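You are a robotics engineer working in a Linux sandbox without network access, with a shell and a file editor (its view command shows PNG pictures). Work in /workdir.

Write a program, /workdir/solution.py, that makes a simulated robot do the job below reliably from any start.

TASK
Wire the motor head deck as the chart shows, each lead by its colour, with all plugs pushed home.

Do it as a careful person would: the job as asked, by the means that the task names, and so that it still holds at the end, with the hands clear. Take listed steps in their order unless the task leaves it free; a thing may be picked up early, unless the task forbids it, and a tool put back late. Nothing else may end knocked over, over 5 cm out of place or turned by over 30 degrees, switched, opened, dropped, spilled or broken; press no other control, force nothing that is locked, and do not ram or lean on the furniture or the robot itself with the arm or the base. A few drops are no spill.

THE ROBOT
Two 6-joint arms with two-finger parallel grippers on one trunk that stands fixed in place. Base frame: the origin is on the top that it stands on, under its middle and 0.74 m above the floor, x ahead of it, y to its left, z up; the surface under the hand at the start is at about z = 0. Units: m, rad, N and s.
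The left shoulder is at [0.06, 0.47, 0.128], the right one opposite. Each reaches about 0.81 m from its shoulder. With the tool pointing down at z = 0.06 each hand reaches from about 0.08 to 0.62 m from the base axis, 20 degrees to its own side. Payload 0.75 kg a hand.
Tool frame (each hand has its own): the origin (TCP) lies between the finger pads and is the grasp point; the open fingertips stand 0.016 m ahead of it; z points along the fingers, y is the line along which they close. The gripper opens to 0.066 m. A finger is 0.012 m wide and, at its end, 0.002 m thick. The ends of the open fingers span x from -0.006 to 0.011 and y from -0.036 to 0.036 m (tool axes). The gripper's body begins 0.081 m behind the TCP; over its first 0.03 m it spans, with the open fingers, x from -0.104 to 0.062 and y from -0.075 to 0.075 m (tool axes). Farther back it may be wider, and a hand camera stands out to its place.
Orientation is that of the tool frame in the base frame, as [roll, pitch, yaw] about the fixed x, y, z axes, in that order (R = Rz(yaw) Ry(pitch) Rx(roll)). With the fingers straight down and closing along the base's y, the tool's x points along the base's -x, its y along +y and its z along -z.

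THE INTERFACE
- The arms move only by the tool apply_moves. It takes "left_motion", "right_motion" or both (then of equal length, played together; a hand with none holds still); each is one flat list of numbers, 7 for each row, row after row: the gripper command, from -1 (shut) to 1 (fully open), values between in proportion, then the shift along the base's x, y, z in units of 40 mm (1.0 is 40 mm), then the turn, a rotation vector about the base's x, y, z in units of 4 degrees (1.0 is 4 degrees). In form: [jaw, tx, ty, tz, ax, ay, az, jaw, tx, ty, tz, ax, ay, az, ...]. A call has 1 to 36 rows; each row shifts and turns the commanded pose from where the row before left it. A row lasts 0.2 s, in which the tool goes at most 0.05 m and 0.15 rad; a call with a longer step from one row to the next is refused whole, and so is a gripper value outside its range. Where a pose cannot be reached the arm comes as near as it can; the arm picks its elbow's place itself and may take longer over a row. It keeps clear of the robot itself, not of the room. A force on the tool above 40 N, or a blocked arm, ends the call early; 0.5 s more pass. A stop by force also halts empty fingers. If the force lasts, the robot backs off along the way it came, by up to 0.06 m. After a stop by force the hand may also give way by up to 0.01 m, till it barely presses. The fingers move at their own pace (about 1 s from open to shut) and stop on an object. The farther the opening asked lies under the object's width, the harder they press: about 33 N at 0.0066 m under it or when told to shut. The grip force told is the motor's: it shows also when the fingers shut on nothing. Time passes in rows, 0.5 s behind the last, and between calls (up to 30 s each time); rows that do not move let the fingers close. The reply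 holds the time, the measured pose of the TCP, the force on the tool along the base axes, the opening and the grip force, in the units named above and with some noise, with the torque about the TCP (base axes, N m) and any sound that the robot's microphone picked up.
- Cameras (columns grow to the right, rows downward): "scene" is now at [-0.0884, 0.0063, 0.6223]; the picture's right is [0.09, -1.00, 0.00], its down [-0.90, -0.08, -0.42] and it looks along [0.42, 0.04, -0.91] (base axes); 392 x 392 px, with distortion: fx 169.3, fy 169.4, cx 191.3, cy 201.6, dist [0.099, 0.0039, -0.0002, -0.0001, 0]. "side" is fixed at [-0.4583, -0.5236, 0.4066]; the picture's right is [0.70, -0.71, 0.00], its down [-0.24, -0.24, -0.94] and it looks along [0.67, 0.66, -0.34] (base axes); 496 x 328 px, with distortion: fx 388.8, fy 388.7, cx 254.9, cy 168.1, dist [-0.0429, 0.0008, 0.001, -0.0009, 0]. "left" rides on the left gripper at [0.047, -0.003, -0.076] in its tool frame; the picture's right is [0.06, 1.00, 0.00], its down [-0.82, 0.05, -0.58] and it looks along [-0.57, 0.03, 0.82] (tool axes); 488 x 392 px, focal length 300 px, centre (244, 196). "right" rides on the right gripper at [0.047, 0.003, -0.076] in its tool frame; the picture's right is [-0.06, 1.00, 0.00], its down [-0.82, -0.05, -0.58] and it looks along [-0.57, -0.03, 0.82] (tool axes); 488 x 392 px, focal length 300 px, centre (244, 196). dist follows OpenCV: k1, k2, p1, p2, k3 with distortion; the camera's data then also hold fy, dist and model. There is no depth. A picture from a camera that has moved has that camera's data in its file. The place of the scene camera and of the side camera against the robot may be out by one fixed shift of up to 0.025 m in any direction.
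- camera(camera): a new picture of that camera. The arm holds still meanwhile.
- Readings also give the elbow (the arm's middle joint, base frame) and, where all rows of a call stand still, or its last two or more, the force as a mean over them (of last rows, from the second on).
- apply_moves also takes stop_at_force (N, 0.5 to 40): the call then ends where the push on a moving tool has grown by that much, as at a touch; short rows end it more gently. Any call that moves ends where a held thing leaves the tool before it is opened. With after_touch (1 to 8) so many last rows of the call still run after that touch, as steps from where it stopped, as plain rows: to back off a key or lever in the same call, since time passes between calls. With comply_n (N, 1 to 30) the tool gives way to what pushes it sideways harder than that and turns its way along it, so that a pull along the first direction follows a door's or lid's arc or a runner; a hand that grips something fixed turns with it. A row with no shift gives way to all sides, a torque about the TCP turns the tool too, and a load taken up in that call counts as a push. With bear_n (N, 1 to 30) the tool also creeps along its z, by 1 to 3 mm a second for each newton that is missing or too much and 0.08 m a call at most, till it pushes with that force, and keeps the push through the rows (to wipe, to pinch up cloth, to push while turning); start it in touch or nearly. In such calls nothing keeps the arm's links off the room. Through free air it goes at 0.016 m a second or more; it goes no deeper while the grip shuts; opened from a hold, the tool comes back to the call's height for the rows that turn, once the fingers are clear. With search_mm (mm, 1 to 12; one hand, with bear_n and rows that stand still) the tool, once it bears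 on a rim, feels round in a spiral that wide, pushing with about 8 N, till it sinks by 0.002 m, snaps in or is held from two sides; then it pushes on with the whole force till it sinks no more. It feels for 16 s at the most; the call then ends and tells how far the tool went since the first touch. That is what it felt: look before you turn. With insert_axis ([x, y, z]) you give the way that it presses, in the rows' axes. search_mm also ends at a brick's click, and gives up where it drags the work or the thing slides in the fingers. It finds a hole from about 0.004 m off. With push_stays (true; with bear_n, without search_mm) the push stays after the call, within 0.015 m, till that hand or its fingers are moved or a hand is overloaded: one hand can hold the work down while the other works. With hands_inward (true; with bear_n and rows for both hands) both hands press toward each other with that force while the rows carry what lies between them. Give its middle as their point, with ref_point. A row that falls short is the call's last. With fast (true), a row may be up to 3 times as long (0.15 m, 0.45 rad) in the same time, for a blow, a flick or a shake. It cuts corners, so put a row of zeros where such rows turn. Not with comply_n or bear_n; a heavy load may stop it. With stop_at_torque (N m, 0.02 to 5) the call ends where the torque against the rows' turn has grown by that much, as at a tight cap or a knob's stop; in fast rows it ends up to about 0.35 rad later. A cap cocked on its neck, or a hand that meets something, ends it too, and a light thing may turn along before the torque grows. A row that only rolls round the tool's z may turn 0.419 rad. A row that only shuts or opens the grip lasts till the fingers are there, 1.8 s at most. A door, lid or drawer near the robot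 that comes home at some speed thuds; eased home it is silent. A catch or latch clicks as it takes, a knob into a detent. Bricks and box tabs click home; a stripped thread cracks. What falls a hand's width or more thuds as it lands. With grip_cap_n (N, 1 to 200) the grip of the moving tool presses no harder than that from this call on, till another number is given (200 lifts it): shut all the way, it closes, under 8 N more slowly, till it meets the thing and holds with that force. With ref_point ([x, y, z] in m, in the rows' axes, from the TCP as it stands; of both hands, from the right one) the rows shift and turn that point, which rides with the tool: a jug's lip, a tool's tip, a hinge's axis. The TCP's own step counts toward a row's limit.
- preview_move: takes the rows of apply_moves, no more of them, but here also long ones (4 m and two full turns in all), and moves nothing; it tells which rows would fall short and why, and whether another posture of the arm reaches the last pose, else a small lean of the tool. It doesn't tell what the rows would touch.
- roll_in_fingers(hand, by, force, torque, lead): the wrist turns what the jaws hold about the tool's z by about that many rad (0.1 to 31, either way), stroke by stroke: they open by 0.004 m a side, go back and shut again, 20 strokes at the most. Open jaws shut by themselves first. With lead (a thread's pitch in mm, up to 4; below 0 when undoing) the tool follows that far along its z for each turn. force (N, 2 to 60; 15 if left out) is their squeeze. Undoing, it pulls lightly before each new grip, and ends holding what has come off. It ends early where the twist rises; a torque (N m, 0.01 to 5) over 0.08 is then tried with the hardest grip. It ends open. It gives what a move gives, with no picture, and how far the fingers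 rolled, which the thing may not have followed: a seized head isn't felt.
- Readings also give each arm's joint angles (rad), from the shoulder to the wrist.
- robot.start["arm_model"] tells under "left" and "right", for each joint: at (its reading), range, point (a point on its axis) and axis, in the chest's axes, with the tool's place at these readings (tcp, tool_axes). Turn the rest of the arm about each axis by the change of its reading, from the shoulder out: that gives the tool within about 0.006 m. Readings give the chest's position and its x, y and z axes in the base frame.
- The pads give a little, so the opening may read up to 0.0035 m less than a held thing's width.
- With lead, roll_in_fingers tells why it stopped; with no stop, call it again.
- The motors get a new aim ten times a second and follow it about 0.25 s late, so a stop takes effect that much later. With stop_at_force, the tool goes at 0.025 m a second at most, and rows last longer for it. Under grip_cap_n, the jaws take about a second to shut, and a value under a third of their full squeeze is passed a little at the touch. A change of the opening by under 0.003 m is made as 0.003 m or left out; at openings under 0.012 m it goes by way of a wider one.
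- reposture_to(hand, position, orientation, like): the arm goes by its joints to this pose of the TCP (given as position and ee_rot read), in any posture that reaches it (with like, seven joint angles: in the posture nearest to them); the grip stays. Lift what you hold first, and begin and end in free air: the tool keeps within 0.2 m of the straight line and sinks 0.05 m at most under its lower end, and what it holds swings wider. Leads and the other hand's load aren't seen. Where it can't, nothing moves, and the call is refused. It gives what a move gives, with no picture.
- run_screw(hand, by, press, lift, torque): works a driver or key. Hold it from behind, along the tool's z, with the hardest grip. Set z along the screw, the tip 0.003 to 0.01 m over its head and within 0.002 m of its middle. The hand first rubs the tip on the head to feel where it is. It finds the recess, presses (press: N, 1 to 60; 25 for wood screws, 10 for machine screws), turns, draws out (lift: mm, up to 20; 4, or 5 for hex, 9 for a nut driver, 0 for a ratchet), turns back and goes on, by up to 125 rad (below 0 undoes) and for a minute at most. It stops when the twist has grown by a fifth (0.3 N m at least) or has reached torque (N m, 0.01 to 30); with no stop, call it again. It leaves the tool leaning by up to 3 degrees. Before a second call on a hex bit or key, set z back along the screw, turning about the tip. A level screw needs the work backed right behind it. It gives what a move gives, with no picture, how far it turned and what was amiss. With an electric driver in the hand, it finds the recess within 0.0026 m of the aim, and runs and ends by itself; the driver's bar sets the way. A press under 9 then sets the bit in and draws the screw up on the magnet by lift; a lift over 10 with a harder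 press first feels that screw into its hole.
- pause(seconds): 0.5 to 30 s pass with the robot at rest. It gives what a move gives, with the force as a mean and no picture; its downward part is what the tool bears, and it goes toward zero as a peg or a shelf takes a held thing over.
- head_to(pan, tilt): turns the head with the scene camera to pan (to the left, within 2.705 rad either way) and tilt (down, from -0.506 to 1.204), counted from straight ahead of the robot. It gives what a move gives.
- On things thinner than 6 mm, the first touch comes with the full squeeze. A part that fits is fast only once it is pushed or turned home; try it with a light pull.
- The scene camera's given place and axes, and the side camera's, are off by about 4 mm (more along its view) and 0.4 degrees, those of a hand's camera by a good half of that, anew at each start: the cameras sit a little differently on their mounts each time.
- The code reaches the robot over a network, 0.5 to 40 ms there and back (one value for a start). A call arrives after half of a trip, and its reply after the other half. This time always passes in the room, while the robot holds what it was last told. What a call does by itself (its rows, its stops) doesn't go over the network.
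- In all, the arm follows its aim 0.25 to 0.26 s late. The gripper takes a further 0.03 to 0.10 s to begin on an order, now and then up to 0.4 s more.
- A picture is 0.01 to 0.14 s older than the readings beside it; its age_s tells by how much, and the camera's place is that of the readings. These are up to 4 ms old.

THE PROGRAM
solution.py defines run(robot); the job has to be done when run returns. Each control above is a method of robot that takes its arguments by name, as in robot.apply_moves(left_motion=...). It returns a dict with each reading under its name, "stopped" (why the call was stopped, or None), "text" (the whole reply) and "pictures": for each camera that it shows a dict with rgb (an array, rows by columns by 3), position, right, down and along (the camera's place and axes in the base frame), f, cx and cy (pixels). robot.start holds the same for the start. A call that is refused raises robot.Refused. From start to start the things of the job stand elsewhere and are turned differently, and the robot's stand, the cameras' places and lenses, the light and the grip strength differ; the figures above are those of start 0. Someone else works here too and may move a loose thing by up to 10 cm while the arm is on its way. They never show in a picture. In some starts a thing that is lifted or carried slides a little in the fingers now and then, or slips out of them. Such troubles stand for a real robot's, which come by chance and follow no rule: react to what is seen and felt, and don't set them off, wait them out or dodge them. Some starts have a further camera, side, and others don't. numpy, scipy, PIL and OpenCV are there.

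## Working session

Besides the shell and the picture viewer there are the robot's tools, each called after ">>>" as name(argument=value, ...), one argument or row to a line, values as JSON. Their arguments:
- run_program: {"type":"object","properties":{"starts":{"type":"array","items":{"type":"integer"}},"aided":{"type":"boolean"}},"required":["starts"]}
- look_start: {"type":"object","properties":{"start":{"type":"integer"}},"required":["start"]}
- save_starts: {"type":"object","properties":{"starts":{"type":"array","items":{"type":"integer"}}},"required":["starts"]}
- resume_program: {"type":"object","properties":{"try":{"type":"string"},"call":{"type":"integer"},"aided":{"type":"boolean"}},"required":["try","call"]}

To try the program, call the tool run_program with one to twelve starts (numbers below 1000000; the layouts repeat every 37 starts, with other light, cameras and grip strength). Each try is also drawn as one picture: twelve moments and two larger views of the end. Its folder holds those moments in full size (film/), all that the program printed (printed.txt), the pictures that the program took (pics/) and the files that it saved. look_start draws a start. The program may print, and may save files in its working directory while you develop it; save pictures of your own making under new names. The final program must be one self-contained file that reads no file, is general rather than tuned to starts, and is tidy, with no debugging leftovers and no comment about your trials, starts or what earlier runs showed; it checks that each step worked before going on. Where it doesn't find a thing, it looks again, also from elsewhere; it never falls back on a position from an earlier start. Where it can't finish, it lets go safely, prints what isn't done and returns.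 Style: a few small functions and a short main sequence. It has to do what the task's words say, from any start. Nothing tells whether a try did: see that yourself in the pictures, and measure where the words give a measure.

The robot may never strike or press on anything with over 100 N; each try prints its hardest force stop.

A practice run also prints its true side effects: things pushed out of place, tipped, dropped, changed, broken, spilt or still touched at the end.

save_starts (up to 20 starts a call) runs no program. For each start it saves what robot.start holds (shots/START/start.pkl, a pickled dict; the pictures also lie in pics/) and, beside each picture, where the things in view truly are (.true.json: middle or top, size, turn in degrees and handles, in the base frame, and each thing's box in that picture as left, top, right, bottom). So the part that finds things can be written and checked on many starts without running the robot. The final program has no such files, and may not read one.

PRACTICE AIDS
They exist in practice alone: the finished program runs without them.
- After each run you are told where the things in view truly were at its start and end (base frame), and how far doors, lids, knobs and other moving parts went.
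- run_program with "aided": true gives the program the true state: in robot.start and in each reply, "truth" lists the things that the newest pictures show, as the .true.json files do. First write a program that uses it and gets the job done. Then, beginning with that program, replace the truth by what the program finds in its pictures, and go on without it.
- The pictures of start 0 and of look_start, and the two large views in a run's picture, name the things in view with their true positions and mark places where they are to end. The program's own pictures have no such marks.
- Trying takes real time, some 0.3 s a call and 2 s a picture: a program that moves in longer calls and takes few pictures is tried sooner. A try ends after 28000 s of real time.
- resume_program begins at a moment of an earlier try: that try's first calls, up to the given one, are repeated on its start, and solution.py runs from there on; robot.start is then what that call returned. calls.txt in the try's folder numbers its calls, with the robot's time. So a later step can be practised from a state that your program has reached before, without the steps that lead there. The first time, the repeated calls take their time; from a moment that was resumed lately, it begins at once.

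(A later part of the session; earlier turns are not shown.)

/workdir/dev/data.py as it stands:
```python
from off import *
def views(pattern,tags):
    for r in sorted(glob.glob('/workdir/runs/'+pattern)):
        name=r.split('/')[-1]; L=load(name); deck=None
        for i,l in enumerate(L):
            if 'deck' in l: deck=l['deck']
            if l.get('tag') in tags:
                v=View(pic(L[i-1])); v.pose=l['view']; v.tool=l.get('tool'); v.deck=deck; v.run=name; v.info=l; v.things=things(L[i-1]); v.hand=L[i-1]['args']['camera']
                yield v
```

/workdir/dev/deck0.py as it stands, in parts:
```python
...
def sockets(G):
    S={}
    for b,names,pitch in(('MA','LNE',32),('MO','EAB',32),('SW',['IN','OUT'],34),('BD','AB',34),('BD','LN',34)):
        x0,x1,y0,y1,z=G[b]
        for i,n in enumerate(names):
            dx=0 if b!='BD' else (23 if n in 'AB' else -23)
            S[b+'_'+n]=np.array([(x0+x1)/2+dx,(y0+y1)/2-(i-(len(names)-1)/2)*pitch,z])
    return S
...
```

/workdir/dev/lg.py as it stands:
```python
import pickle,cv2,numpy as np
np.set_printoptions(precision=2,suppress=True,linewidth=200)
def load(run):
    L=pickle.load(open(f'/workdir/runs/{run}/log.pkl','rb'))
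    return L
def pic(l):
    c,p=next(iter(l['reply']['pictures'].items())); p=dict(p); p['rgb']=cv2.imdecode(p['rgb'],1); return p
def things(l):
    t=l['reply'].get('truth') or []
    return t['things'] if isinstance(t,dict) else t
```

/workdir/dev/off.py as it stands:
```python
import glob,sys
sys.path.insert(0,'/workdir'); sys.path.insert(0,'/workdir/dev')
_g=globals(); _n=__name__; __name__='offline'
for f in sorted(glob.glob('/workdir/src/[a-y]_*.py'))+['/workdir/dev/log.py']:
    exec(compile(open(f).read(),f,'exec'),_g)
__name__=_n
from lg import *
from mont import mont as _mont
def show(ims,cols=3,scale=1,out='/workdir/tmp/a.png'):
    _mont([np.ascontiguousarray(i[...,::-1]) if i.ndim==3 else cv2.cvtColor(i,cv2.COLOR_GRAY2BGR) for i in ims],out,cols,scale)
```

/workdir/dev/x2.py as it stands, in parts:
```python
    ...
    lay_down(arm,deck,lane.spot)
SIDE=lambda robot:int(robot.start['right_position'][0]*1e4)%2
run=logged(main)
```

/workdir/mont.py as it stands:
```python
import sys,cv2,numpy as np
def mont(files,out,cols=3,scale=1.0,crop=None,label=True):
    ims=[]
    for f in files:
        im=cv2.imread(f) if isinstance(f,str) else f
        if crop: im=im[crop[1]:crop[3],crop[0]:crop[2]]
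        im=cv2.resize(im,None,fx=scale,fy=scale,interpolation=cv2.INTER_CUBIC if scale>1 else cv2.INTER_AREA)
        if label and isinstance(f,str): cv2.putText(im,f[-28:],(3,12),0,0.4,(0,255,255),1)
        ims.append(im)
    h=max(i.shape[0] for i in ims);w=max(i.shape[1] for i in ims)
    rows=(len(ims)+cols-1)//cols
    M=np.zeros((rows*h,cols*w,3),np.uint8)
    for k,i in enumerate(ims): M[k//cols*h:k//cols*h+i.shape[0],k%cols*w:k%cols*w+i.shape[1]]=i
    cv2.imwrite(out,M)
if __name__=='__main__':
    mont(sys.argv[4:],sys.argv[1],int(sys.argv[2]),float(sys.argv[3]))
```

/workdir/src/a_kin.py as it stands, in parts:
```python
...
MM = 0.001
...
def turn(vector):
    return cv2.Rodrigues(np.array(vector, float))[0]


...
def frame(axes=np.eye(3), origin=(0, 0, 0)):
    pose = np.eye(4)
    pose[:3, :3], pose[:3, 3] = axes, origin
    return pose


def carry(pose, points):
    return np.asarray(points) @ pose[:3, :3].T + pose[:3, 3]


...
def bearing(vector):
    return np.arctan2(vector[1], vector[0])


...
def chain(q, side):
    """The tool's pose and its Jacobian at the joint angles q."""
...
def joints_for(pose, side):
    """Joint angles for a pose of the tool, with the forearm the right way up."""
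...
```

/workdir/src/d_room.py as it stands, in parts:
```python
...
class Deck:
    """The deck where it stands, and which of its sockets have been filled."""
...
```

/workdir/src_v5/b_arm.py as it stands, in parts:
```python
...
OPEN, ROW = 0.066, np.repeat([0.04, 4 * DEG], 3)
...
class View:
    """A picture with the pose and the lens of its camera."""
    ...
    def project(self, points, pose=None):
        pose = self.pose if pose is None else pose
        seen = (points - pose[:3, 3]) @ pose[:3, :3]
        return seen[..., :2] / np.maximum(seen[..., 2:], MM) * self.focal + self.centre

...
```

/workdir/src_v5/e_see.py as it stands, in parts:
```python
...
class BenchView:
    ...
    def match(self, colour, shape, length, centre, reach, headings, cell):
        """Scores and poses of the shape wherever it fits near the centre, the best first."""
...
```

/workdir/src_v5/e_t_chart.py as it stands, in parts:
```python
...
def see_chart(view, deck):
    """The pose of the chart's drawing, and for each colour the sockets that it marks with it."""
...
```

View /workdir/tmp/a.png

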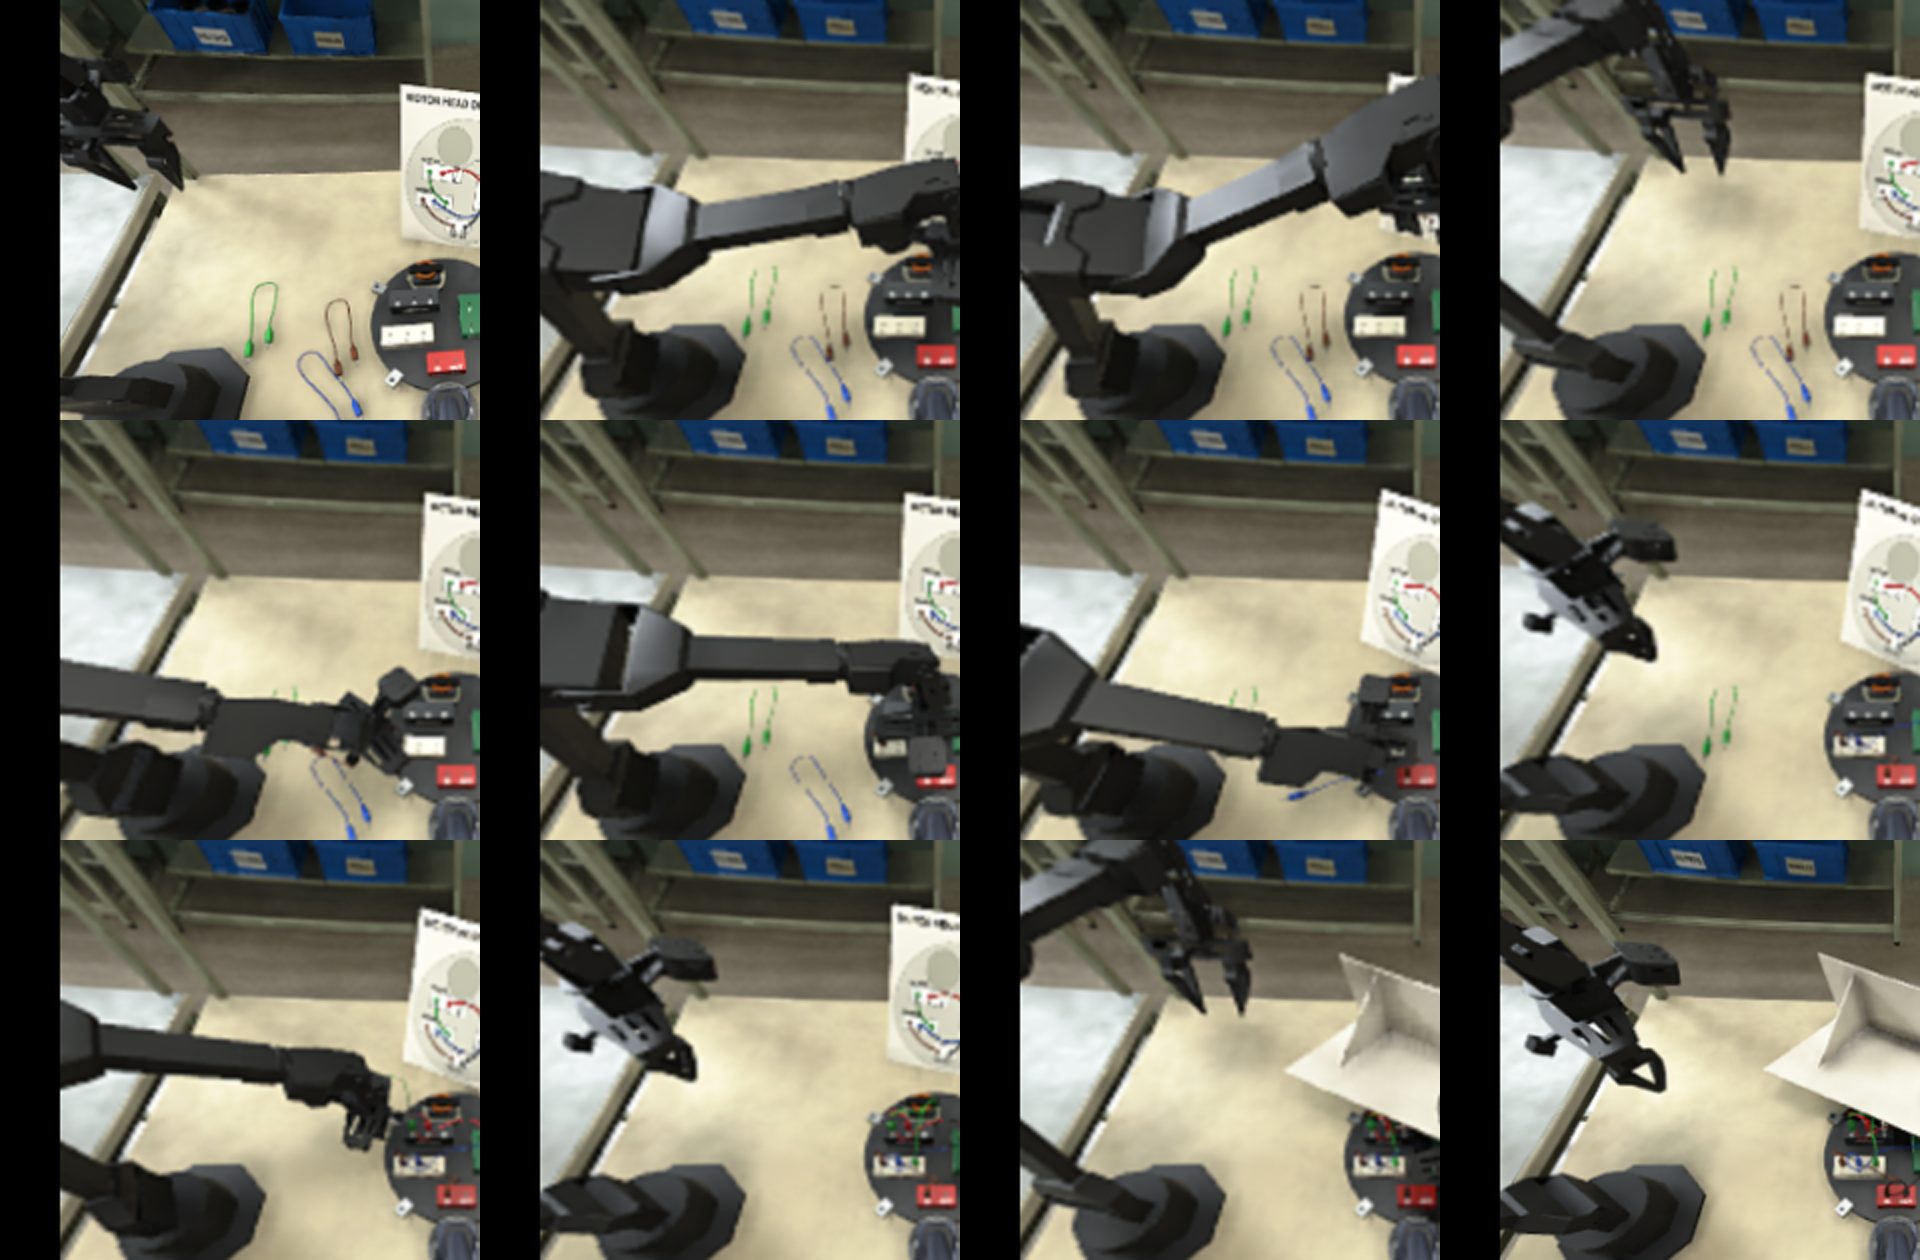

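```bash
cd /workdir/dev; cat > t68.py <<'E'
from off import *
import glob
L=load('029_start15'); calls=[l for l in L if 'call' in l]
F=sorted(glob.glob('/workdir/runs/029_start15/film/*.png'))
ims=[cv2.resize(cv2.imread(F[k])[...,::-1][40:280,260:560],(488,392),interpolation=cv2.INTER_CUBIC) for k in (3,4,6,9)]
cams=[(n+1,l) for n,l in enumerate(calls) if l['call']=='camera' and l['args']['camera']=='right']
sel=[c for c in cams if 40<c[0]<70][:6]+[c for c in cams if 555<c[0]<572]
for n,l in sel:
    im=pic(l)['rgb'].copy(); cv2.putText(im,'#%d %s'%(n,np.round(l['reply'].get('right_position',[0]),2)),(2,20),0,0.6,(255,0,255),2); ims.append(im)
show(ims,4,0.9)
print([l['deck'][:2,3] for l in L if 'deck' in l])
from data import views
for v in views('029_*',['chart']):
    d=Deck(v.deck); p,w=see_chart(v,d); print(v.run,d.middle,(p[:3,3]-d.middle).round(3),round(np.degrees(bearing(p[:,1]))-90))
E
python3 t68.py
```

```text
[array([0.19, 0.  ])]
029_start13 [ 0.29 -0.06  0.  ] [0.27 0.16 0.1 ] 0
029_start13 [ 0.29 -0.06  0.  ] [0.25 0.16 0.12] -3
029_start14 [0.29 0.05 0.  ] [0.28 0.19 0.11] 3
029_start14 [0.29 0.05 0.  ] [0.27 0.18 0.12] 3
029_start15 [0.19 0.   0.  ] [ 0.26 -0.06  0.12] -15
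029_start15 [0.19 0.   0.  ] [ 0.26 -0.06  0.12] -15
029_start16 [0.34 0.1  0.  ] [0.3  0.01 0.11] -3
029_start17 [0.3  0.05 0.  ] [0.24 0.17 0.12] 12
029_start17 [0.3  0.05 0.  ] [0.24 0.17 0.12] 12
029_start18 [ 0.28 -0.05  0.  ] [ 0.23 -0.05  0.12] -6
029_start18 [ 0.28 -0.05  0.  ] [ 0.23 -0.06  0.11] -6
029_start19 [ 0.34 -0.    0.  ] [0.23 0.03 0.11] 0
029_start20 [0.29 0.05 0.  ] [0.3  0.01 0.12] -9
```

View /workdir/tmp/a.png

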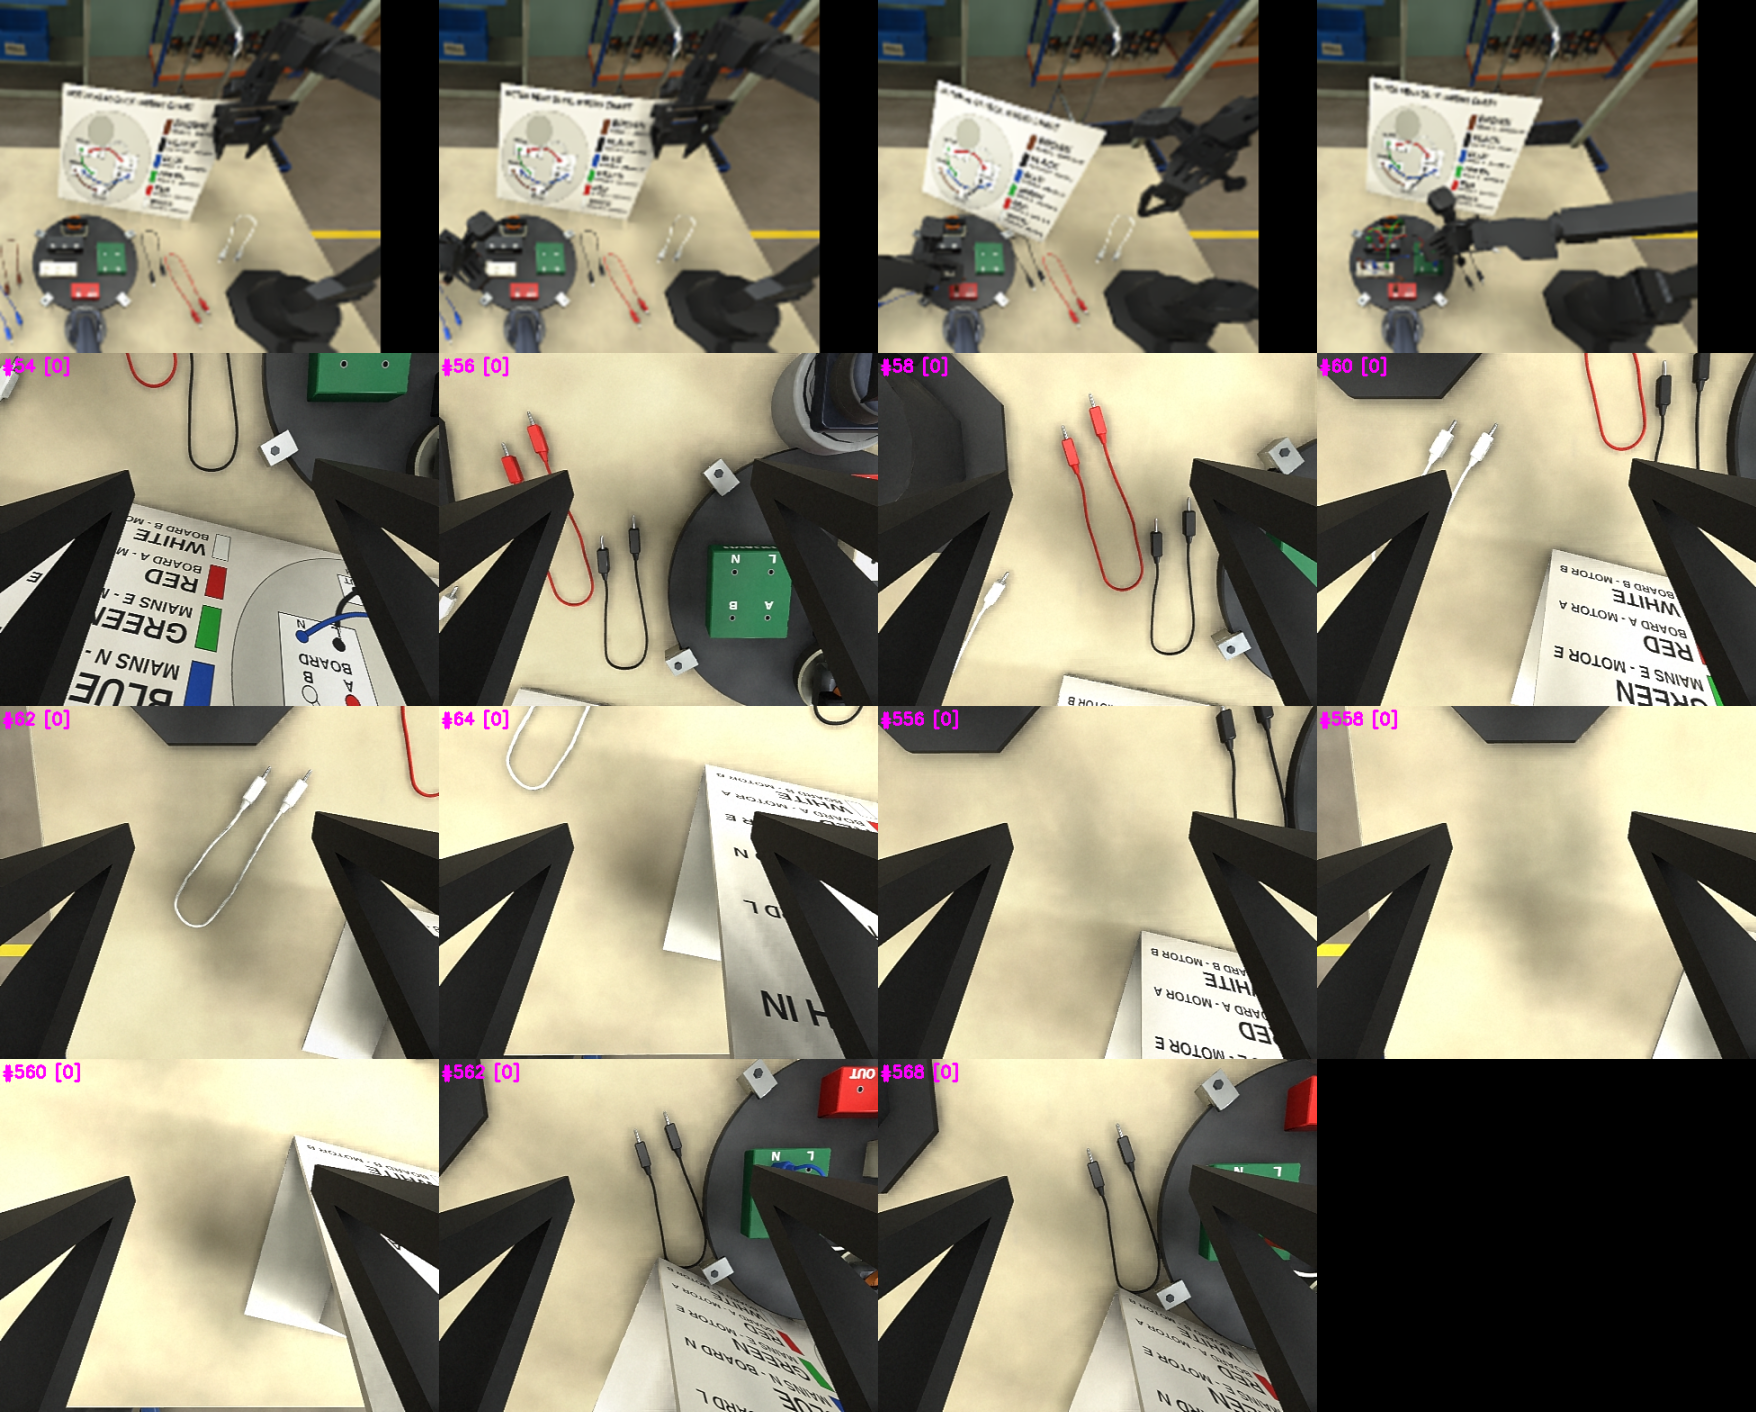

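```bash
cd /workdir/dev; cat > t69.py <<'E'
# first (after parking) and last film frames
from off import *
ims=[]
for pat in sys.argv[1:]:
  for r in sorted(glob.glob('/workdir/runs/'+pat)):
    F=sorted(glob.glob(r+'/film/*.png'))
    for f in (F[0],F[-1]):
        im=cv2.imread(f)[...,::-1][40:320,190:450].copy(); cv2.putText(im,r.split('/')[-1][2:],(2,272),0,0.5,(255,0,255),2); ims.append(im)
show(ims,8,0.95)
E
python3 t69.py '029_*' '027_*'
```

```text
(no output)
```

View /workdir/tmp/a.png

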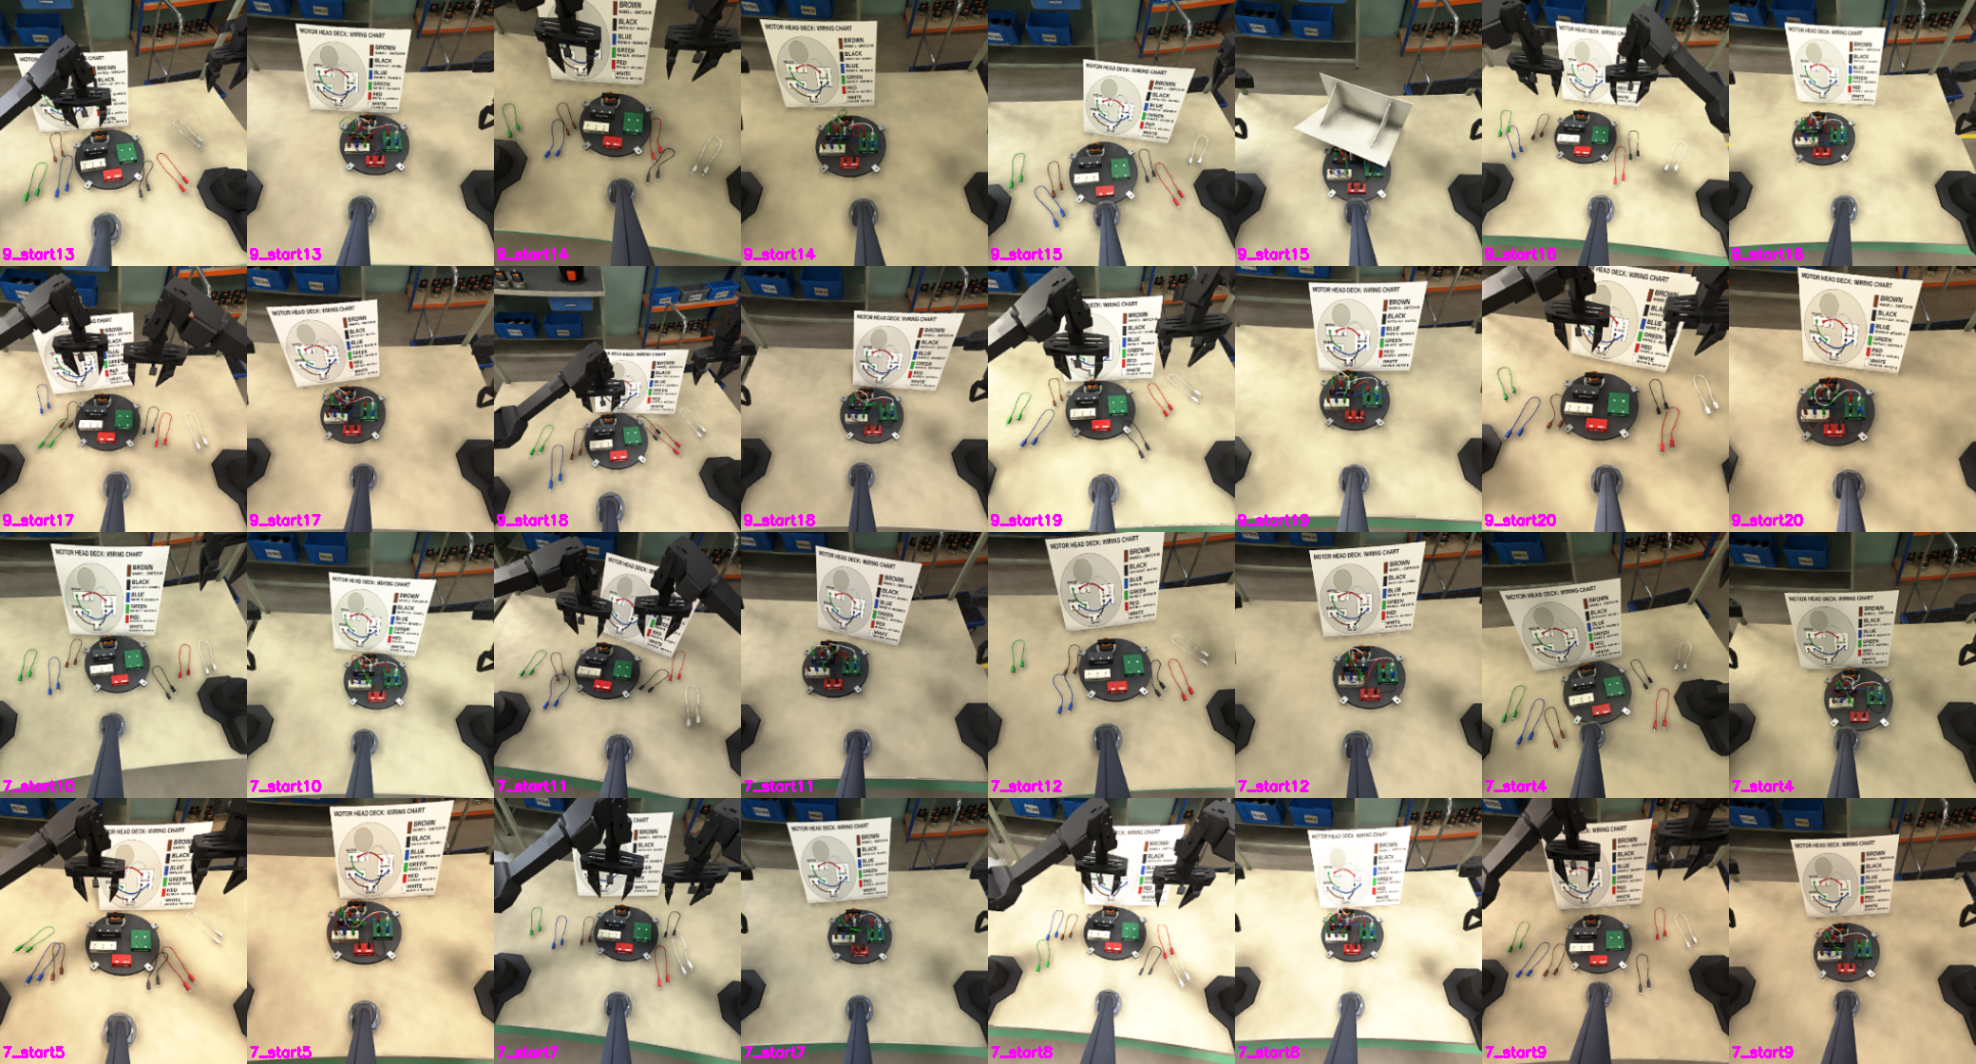

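```bash
cd /workdir/dev; cat > t70.py <<'E'
# least distance of the hand to the chart card, per call
from data import *
import re
box=lambda x0,x1,y0,y1,z0,z1,n=5: np.array(list(itertools.product(np.linspace(x0,x1,n),np.linspace(y0,y1,n),np.linspace(z0,z1,3))))
P=np.r_[box(-0.104,0.062,-0.04,0.04,-0.16,-0.081),box(-0.03,0.03,-0.075,0.075,-0.11,-0.081),box(-0.01,0.01,-0.04,0.04,-0.08,0.016),box(-0.035,0.035,-0.035,0.035,-0.22,-0.16)]
for r in sorted(glob.glob('/workdir/runs/'+sys.argv[1])):
    name=r.split('/')[-1]; L=load(name); d=[l for l in L if 'deck' in l][0]; deck=Deck(d['deck']); err=dict(zip(('left','right'),d['errors']))
    C=list(views(name,['chart'])); chart=see_chart([v for v in C if not v.info.get('end')][-1],deck)[0]; inv=np.linalg.inv(chart)
    if C[-1].info.get('end'):
        e=see_chart(C[-1],deck)[0]; print(name,'chart moved',((e-chart)[:3,3]/MM).round(),round(np.degrees(bearing(e[:,1])-bearing(chart[:,1]))))
    notes={}
    for line in open(r+'/notes.txt'):
        m=re.match(r'\s*([\d.]+) #(\d+) (.*)',line)
        if m: notes.setdefault(int(m[2]),m[3][:22])
    last={}; out=[]
    for n,l in enumerate([l for l in L if 'call' in l],1):
        if l['call']!='apply_moves': continue
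        for h,side in(('left',1),('right',-1)):
            q=np.delete(l['reply'][h+'_joint angles'],2)
            if h+'_motion' in l['args'] and h in last:
                T=chain(last[h],side)[0]; best=1
                for row in np.array(l['args'][h+'_motion']).reshape(-1,7):
                    s=row[1:]*ROW; T=frame(turn(s[3:])@T[:3,:3],T[:3,3]+s[:3])
                    W=chain(joints_for(T,side)+err[h][:6],side)[0]; p=carry(inv@W,P)
                    dist=np.linalg.norm(p-np.clip(p,[-0.128,-0.27,0],[0.19,0.135,0]),axis=1).min()
                    best=min(best,dist)
                out.append((round(best/MM),n,h[0],notes[min([k for k in notes if k>=n] or [max(notes)])]))
            last[h]=q
    print(name,sorted(out)[:7])
E
python3 t70.py '029_*'
```

```text
029_start13 [(63, 162, 'l', 'down [0.61 0.54 0.06] '), (64, 163, 'l', 'width 9.9'), (67, 559, 'l', 'down [ 0.08 -1.16  1.8'), (68, 560, 'l', 'width 12.5'), (75, 161, 'l', 'down [0.61 0.54 0.06] '), (77, 558, 'l', 'down [ 0.08 -1.16  1.8'), (86, 164, 'l', 'TROUBLE the plug does ')]
029_start14 [(78, 53, 'l', "{'brown': [-5.0, 186.0"), (92, 539, 'l', 'width 12.3'), (93, 538, 'l', 'down [-0.79 -0.38  0.9'), (98, 537, 'l', 'down [-0.79 -0.38  0.9'), (100, 75, 'l', 'down [-0.55 -0.03  1.1'), (100, 76, 'l', 'width 9.9'), (101, 67, 'l', 'lane [107. 100.  93.] ')]
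029_start15 [(0, 436, 'r', 'down [-1.18  0.95 -0.6'), (0, 561, 'r', 'lane [-121. -114. -128'), (1, 434, 'r', 'down [-1.18  0.95 -0.6'), (1, 435, 'r', 'down [-1.18  0.95 -0.6'), (2, 149, 'r', '   ! stopped in row 8 '), (2, 442, 'r', 'TROUBLE the fingers di'), (4, 423, 'r', 'white hover 0.73 [-21.')]
029_start16 [(97, 628, 'r', 'width 12.3999999999999'), (98, 627, 'r', 'down [-1.04 -0.28  1.6'), (103, 624, 'r', 'down [-1.04 -0.28  1.6'), (106, 626, 'r', 'down [-1.04 -0.28  1.6'), (107, 625, 'r', 'down [-1.04 -0.28  1.6'), (119, 173, 'r', 'held 5.5 slant 41 slid'), (119, 629, 'r', 'swing -79 [-6.38 -3.02')]
029_start17 [(11, 462, 'l', 'down [ 1.1   1.31 -3. '), (18, 463, 'l', 'width 10.0'), (25, 459, 'l', 'down [ 1.1   1.31 -3. '), (26, 460, 'l', 'down [ 1.1   1.31 -3. '), (29, 461, 'l', 'down [ 1.1   1.31 -3. '), (40, 464, 'l', 'TROUBLE the plug does '), (42, 118, 'l', 'width 10.0')]
029_start18 [(17, 64, 'r', "{'brown': [-31.0, 169."), (33, 159, 'r', 'down [0.22 0.03 2.67] '), (33, 531, 'r', 'down [0.22 0.88 1.43] '), (34, 160, 'r', 'width 9.9'), (34, 492, 'r', 'down [-0.68 -0.81  1.3'), (34, 493, 'r', 'width 9.9'), (37, 532, 'r', 'width 12.6')]
029_start19 [(48, 692, 'r', 'width 12.3999999999999'), (49, 75, 'l', 'down [ 0.1   0.13 -0.6'), (49, 691, 'r', 'down [ 0.62 -0.25 -0.3'), (53, 581, 'l', 'down [-0.04  0.33  1.1'), (53, 582, 'l', 'width 12.3999999999999'), (54, 76, 'l', 'width 9.7'), (55, 690, 'r', 'down [ 0.62 -0.25 -0.3')]
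029_start20 [(56, 152, 'r', 'down [-0.39 -0.74  1.4'), (58, 153, 'r', 'width 10.0'), (72, 151, 'r', 'down [-0.39 -0.74  1.4'), (72, 581, 'r', 'down [-0.58 -0.17  1.5'), (72, 582, 'r', 'width 12.3999999999999'), (77, 154, 'r', 'swing -121 [ 0.27  0.1'), (79, 580, 'r', 'down [-0.58 -0.17  1.5')]
```

```bash
cd /workdir/dev; cat > mk_over.py <<'E'
# data set: every 'over' picture with the outcome of the push that followed
from off import *
S=[]
for pat in sys.argv[1:]:
  for r in sorted(glob.glob('/workdir/runs/'+pat)):
    name=r.split('/')[-1]; L=load(name); deck=Deck([l['deck'] for l in L if 'deck' in l][0]); cur=None; filled={}; items=[]
    for i,l in enumerate(L):
        if l.get('tag')=='over':
            cur=dict(run=name,socket=l['socket'],colour=l['colour'],pic=L[i-1]['reply']['pictures'],view=l['view'],tool=l['tool'],mount=l['mount'],held=l['held'],deck=deck.pose,filled=dict(filled))
        if l.get('tag') in('home','failed') and cur:
            c=dict(cur); c.update(home=l['tag']=='home',pic2=L[i-1]['reply']['pictures'],view2=l['view'],tool2=l['tool'],i=i,z=None); items.append(c)
            if c['home']: filled[l['socket']]=l['colour']
    for c in items:
        if c['home']:
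            place=deck.sockets[c['socket']]
            for l in L[c['i']:]:
                if 'call' in l:
                    P=[x for x in things(l) if x['name']==c['colour']+' bullet plug' and np.linalg.norm(np.array(x['centre'])[:2]-place[:2])<0.006]
                    if P: c['z']=round((P[0]['centre'][2]-place[2])/MM-9.7)
    S+=items
pickle.dump(S,open('/workdir/tmp/over.pkl','wb')); print(len(S))
E
python3 mk_over.py '027_*' '029_*'; cat > ov.py <<'E'
from off import *
S=pickle.load(open('/workdir/tmp/over.pkl','rb'))
def vw(c,k=''):
    v=View(pic(dict(reply=dict(pictures=c['pic'+k])))); v.pose=c['view'+k]; return v
E
cat > t71.py <<'E'
from ov import *
ims=[]
for k,c in list(enumerate(S))[int(sys.argv[1]):int(sys.argv[2])]:
    v=vw(c); place=Deck(c['deck']).sockets[c['socket']]; x,y=v.project(place).round().astype(int)
    im=cv2.getRectSubPix(v.rgb,(130,110),(float(x),float(y+15))).copy()
    bad=not c['home'] or (c['z'] or 0)>=1
    cv2.putText(im,'%d %s'%(k,'F' if not c['home'] else '?' if c['z'] is None else c['z']),(2,12),0,0.5,(255,0,255) if bad else (0,255,255),2 if bad else 1); ims.append(im)
show(ims,14,1.07)
E
python3 t71.py 0 112
```

```text
212
```

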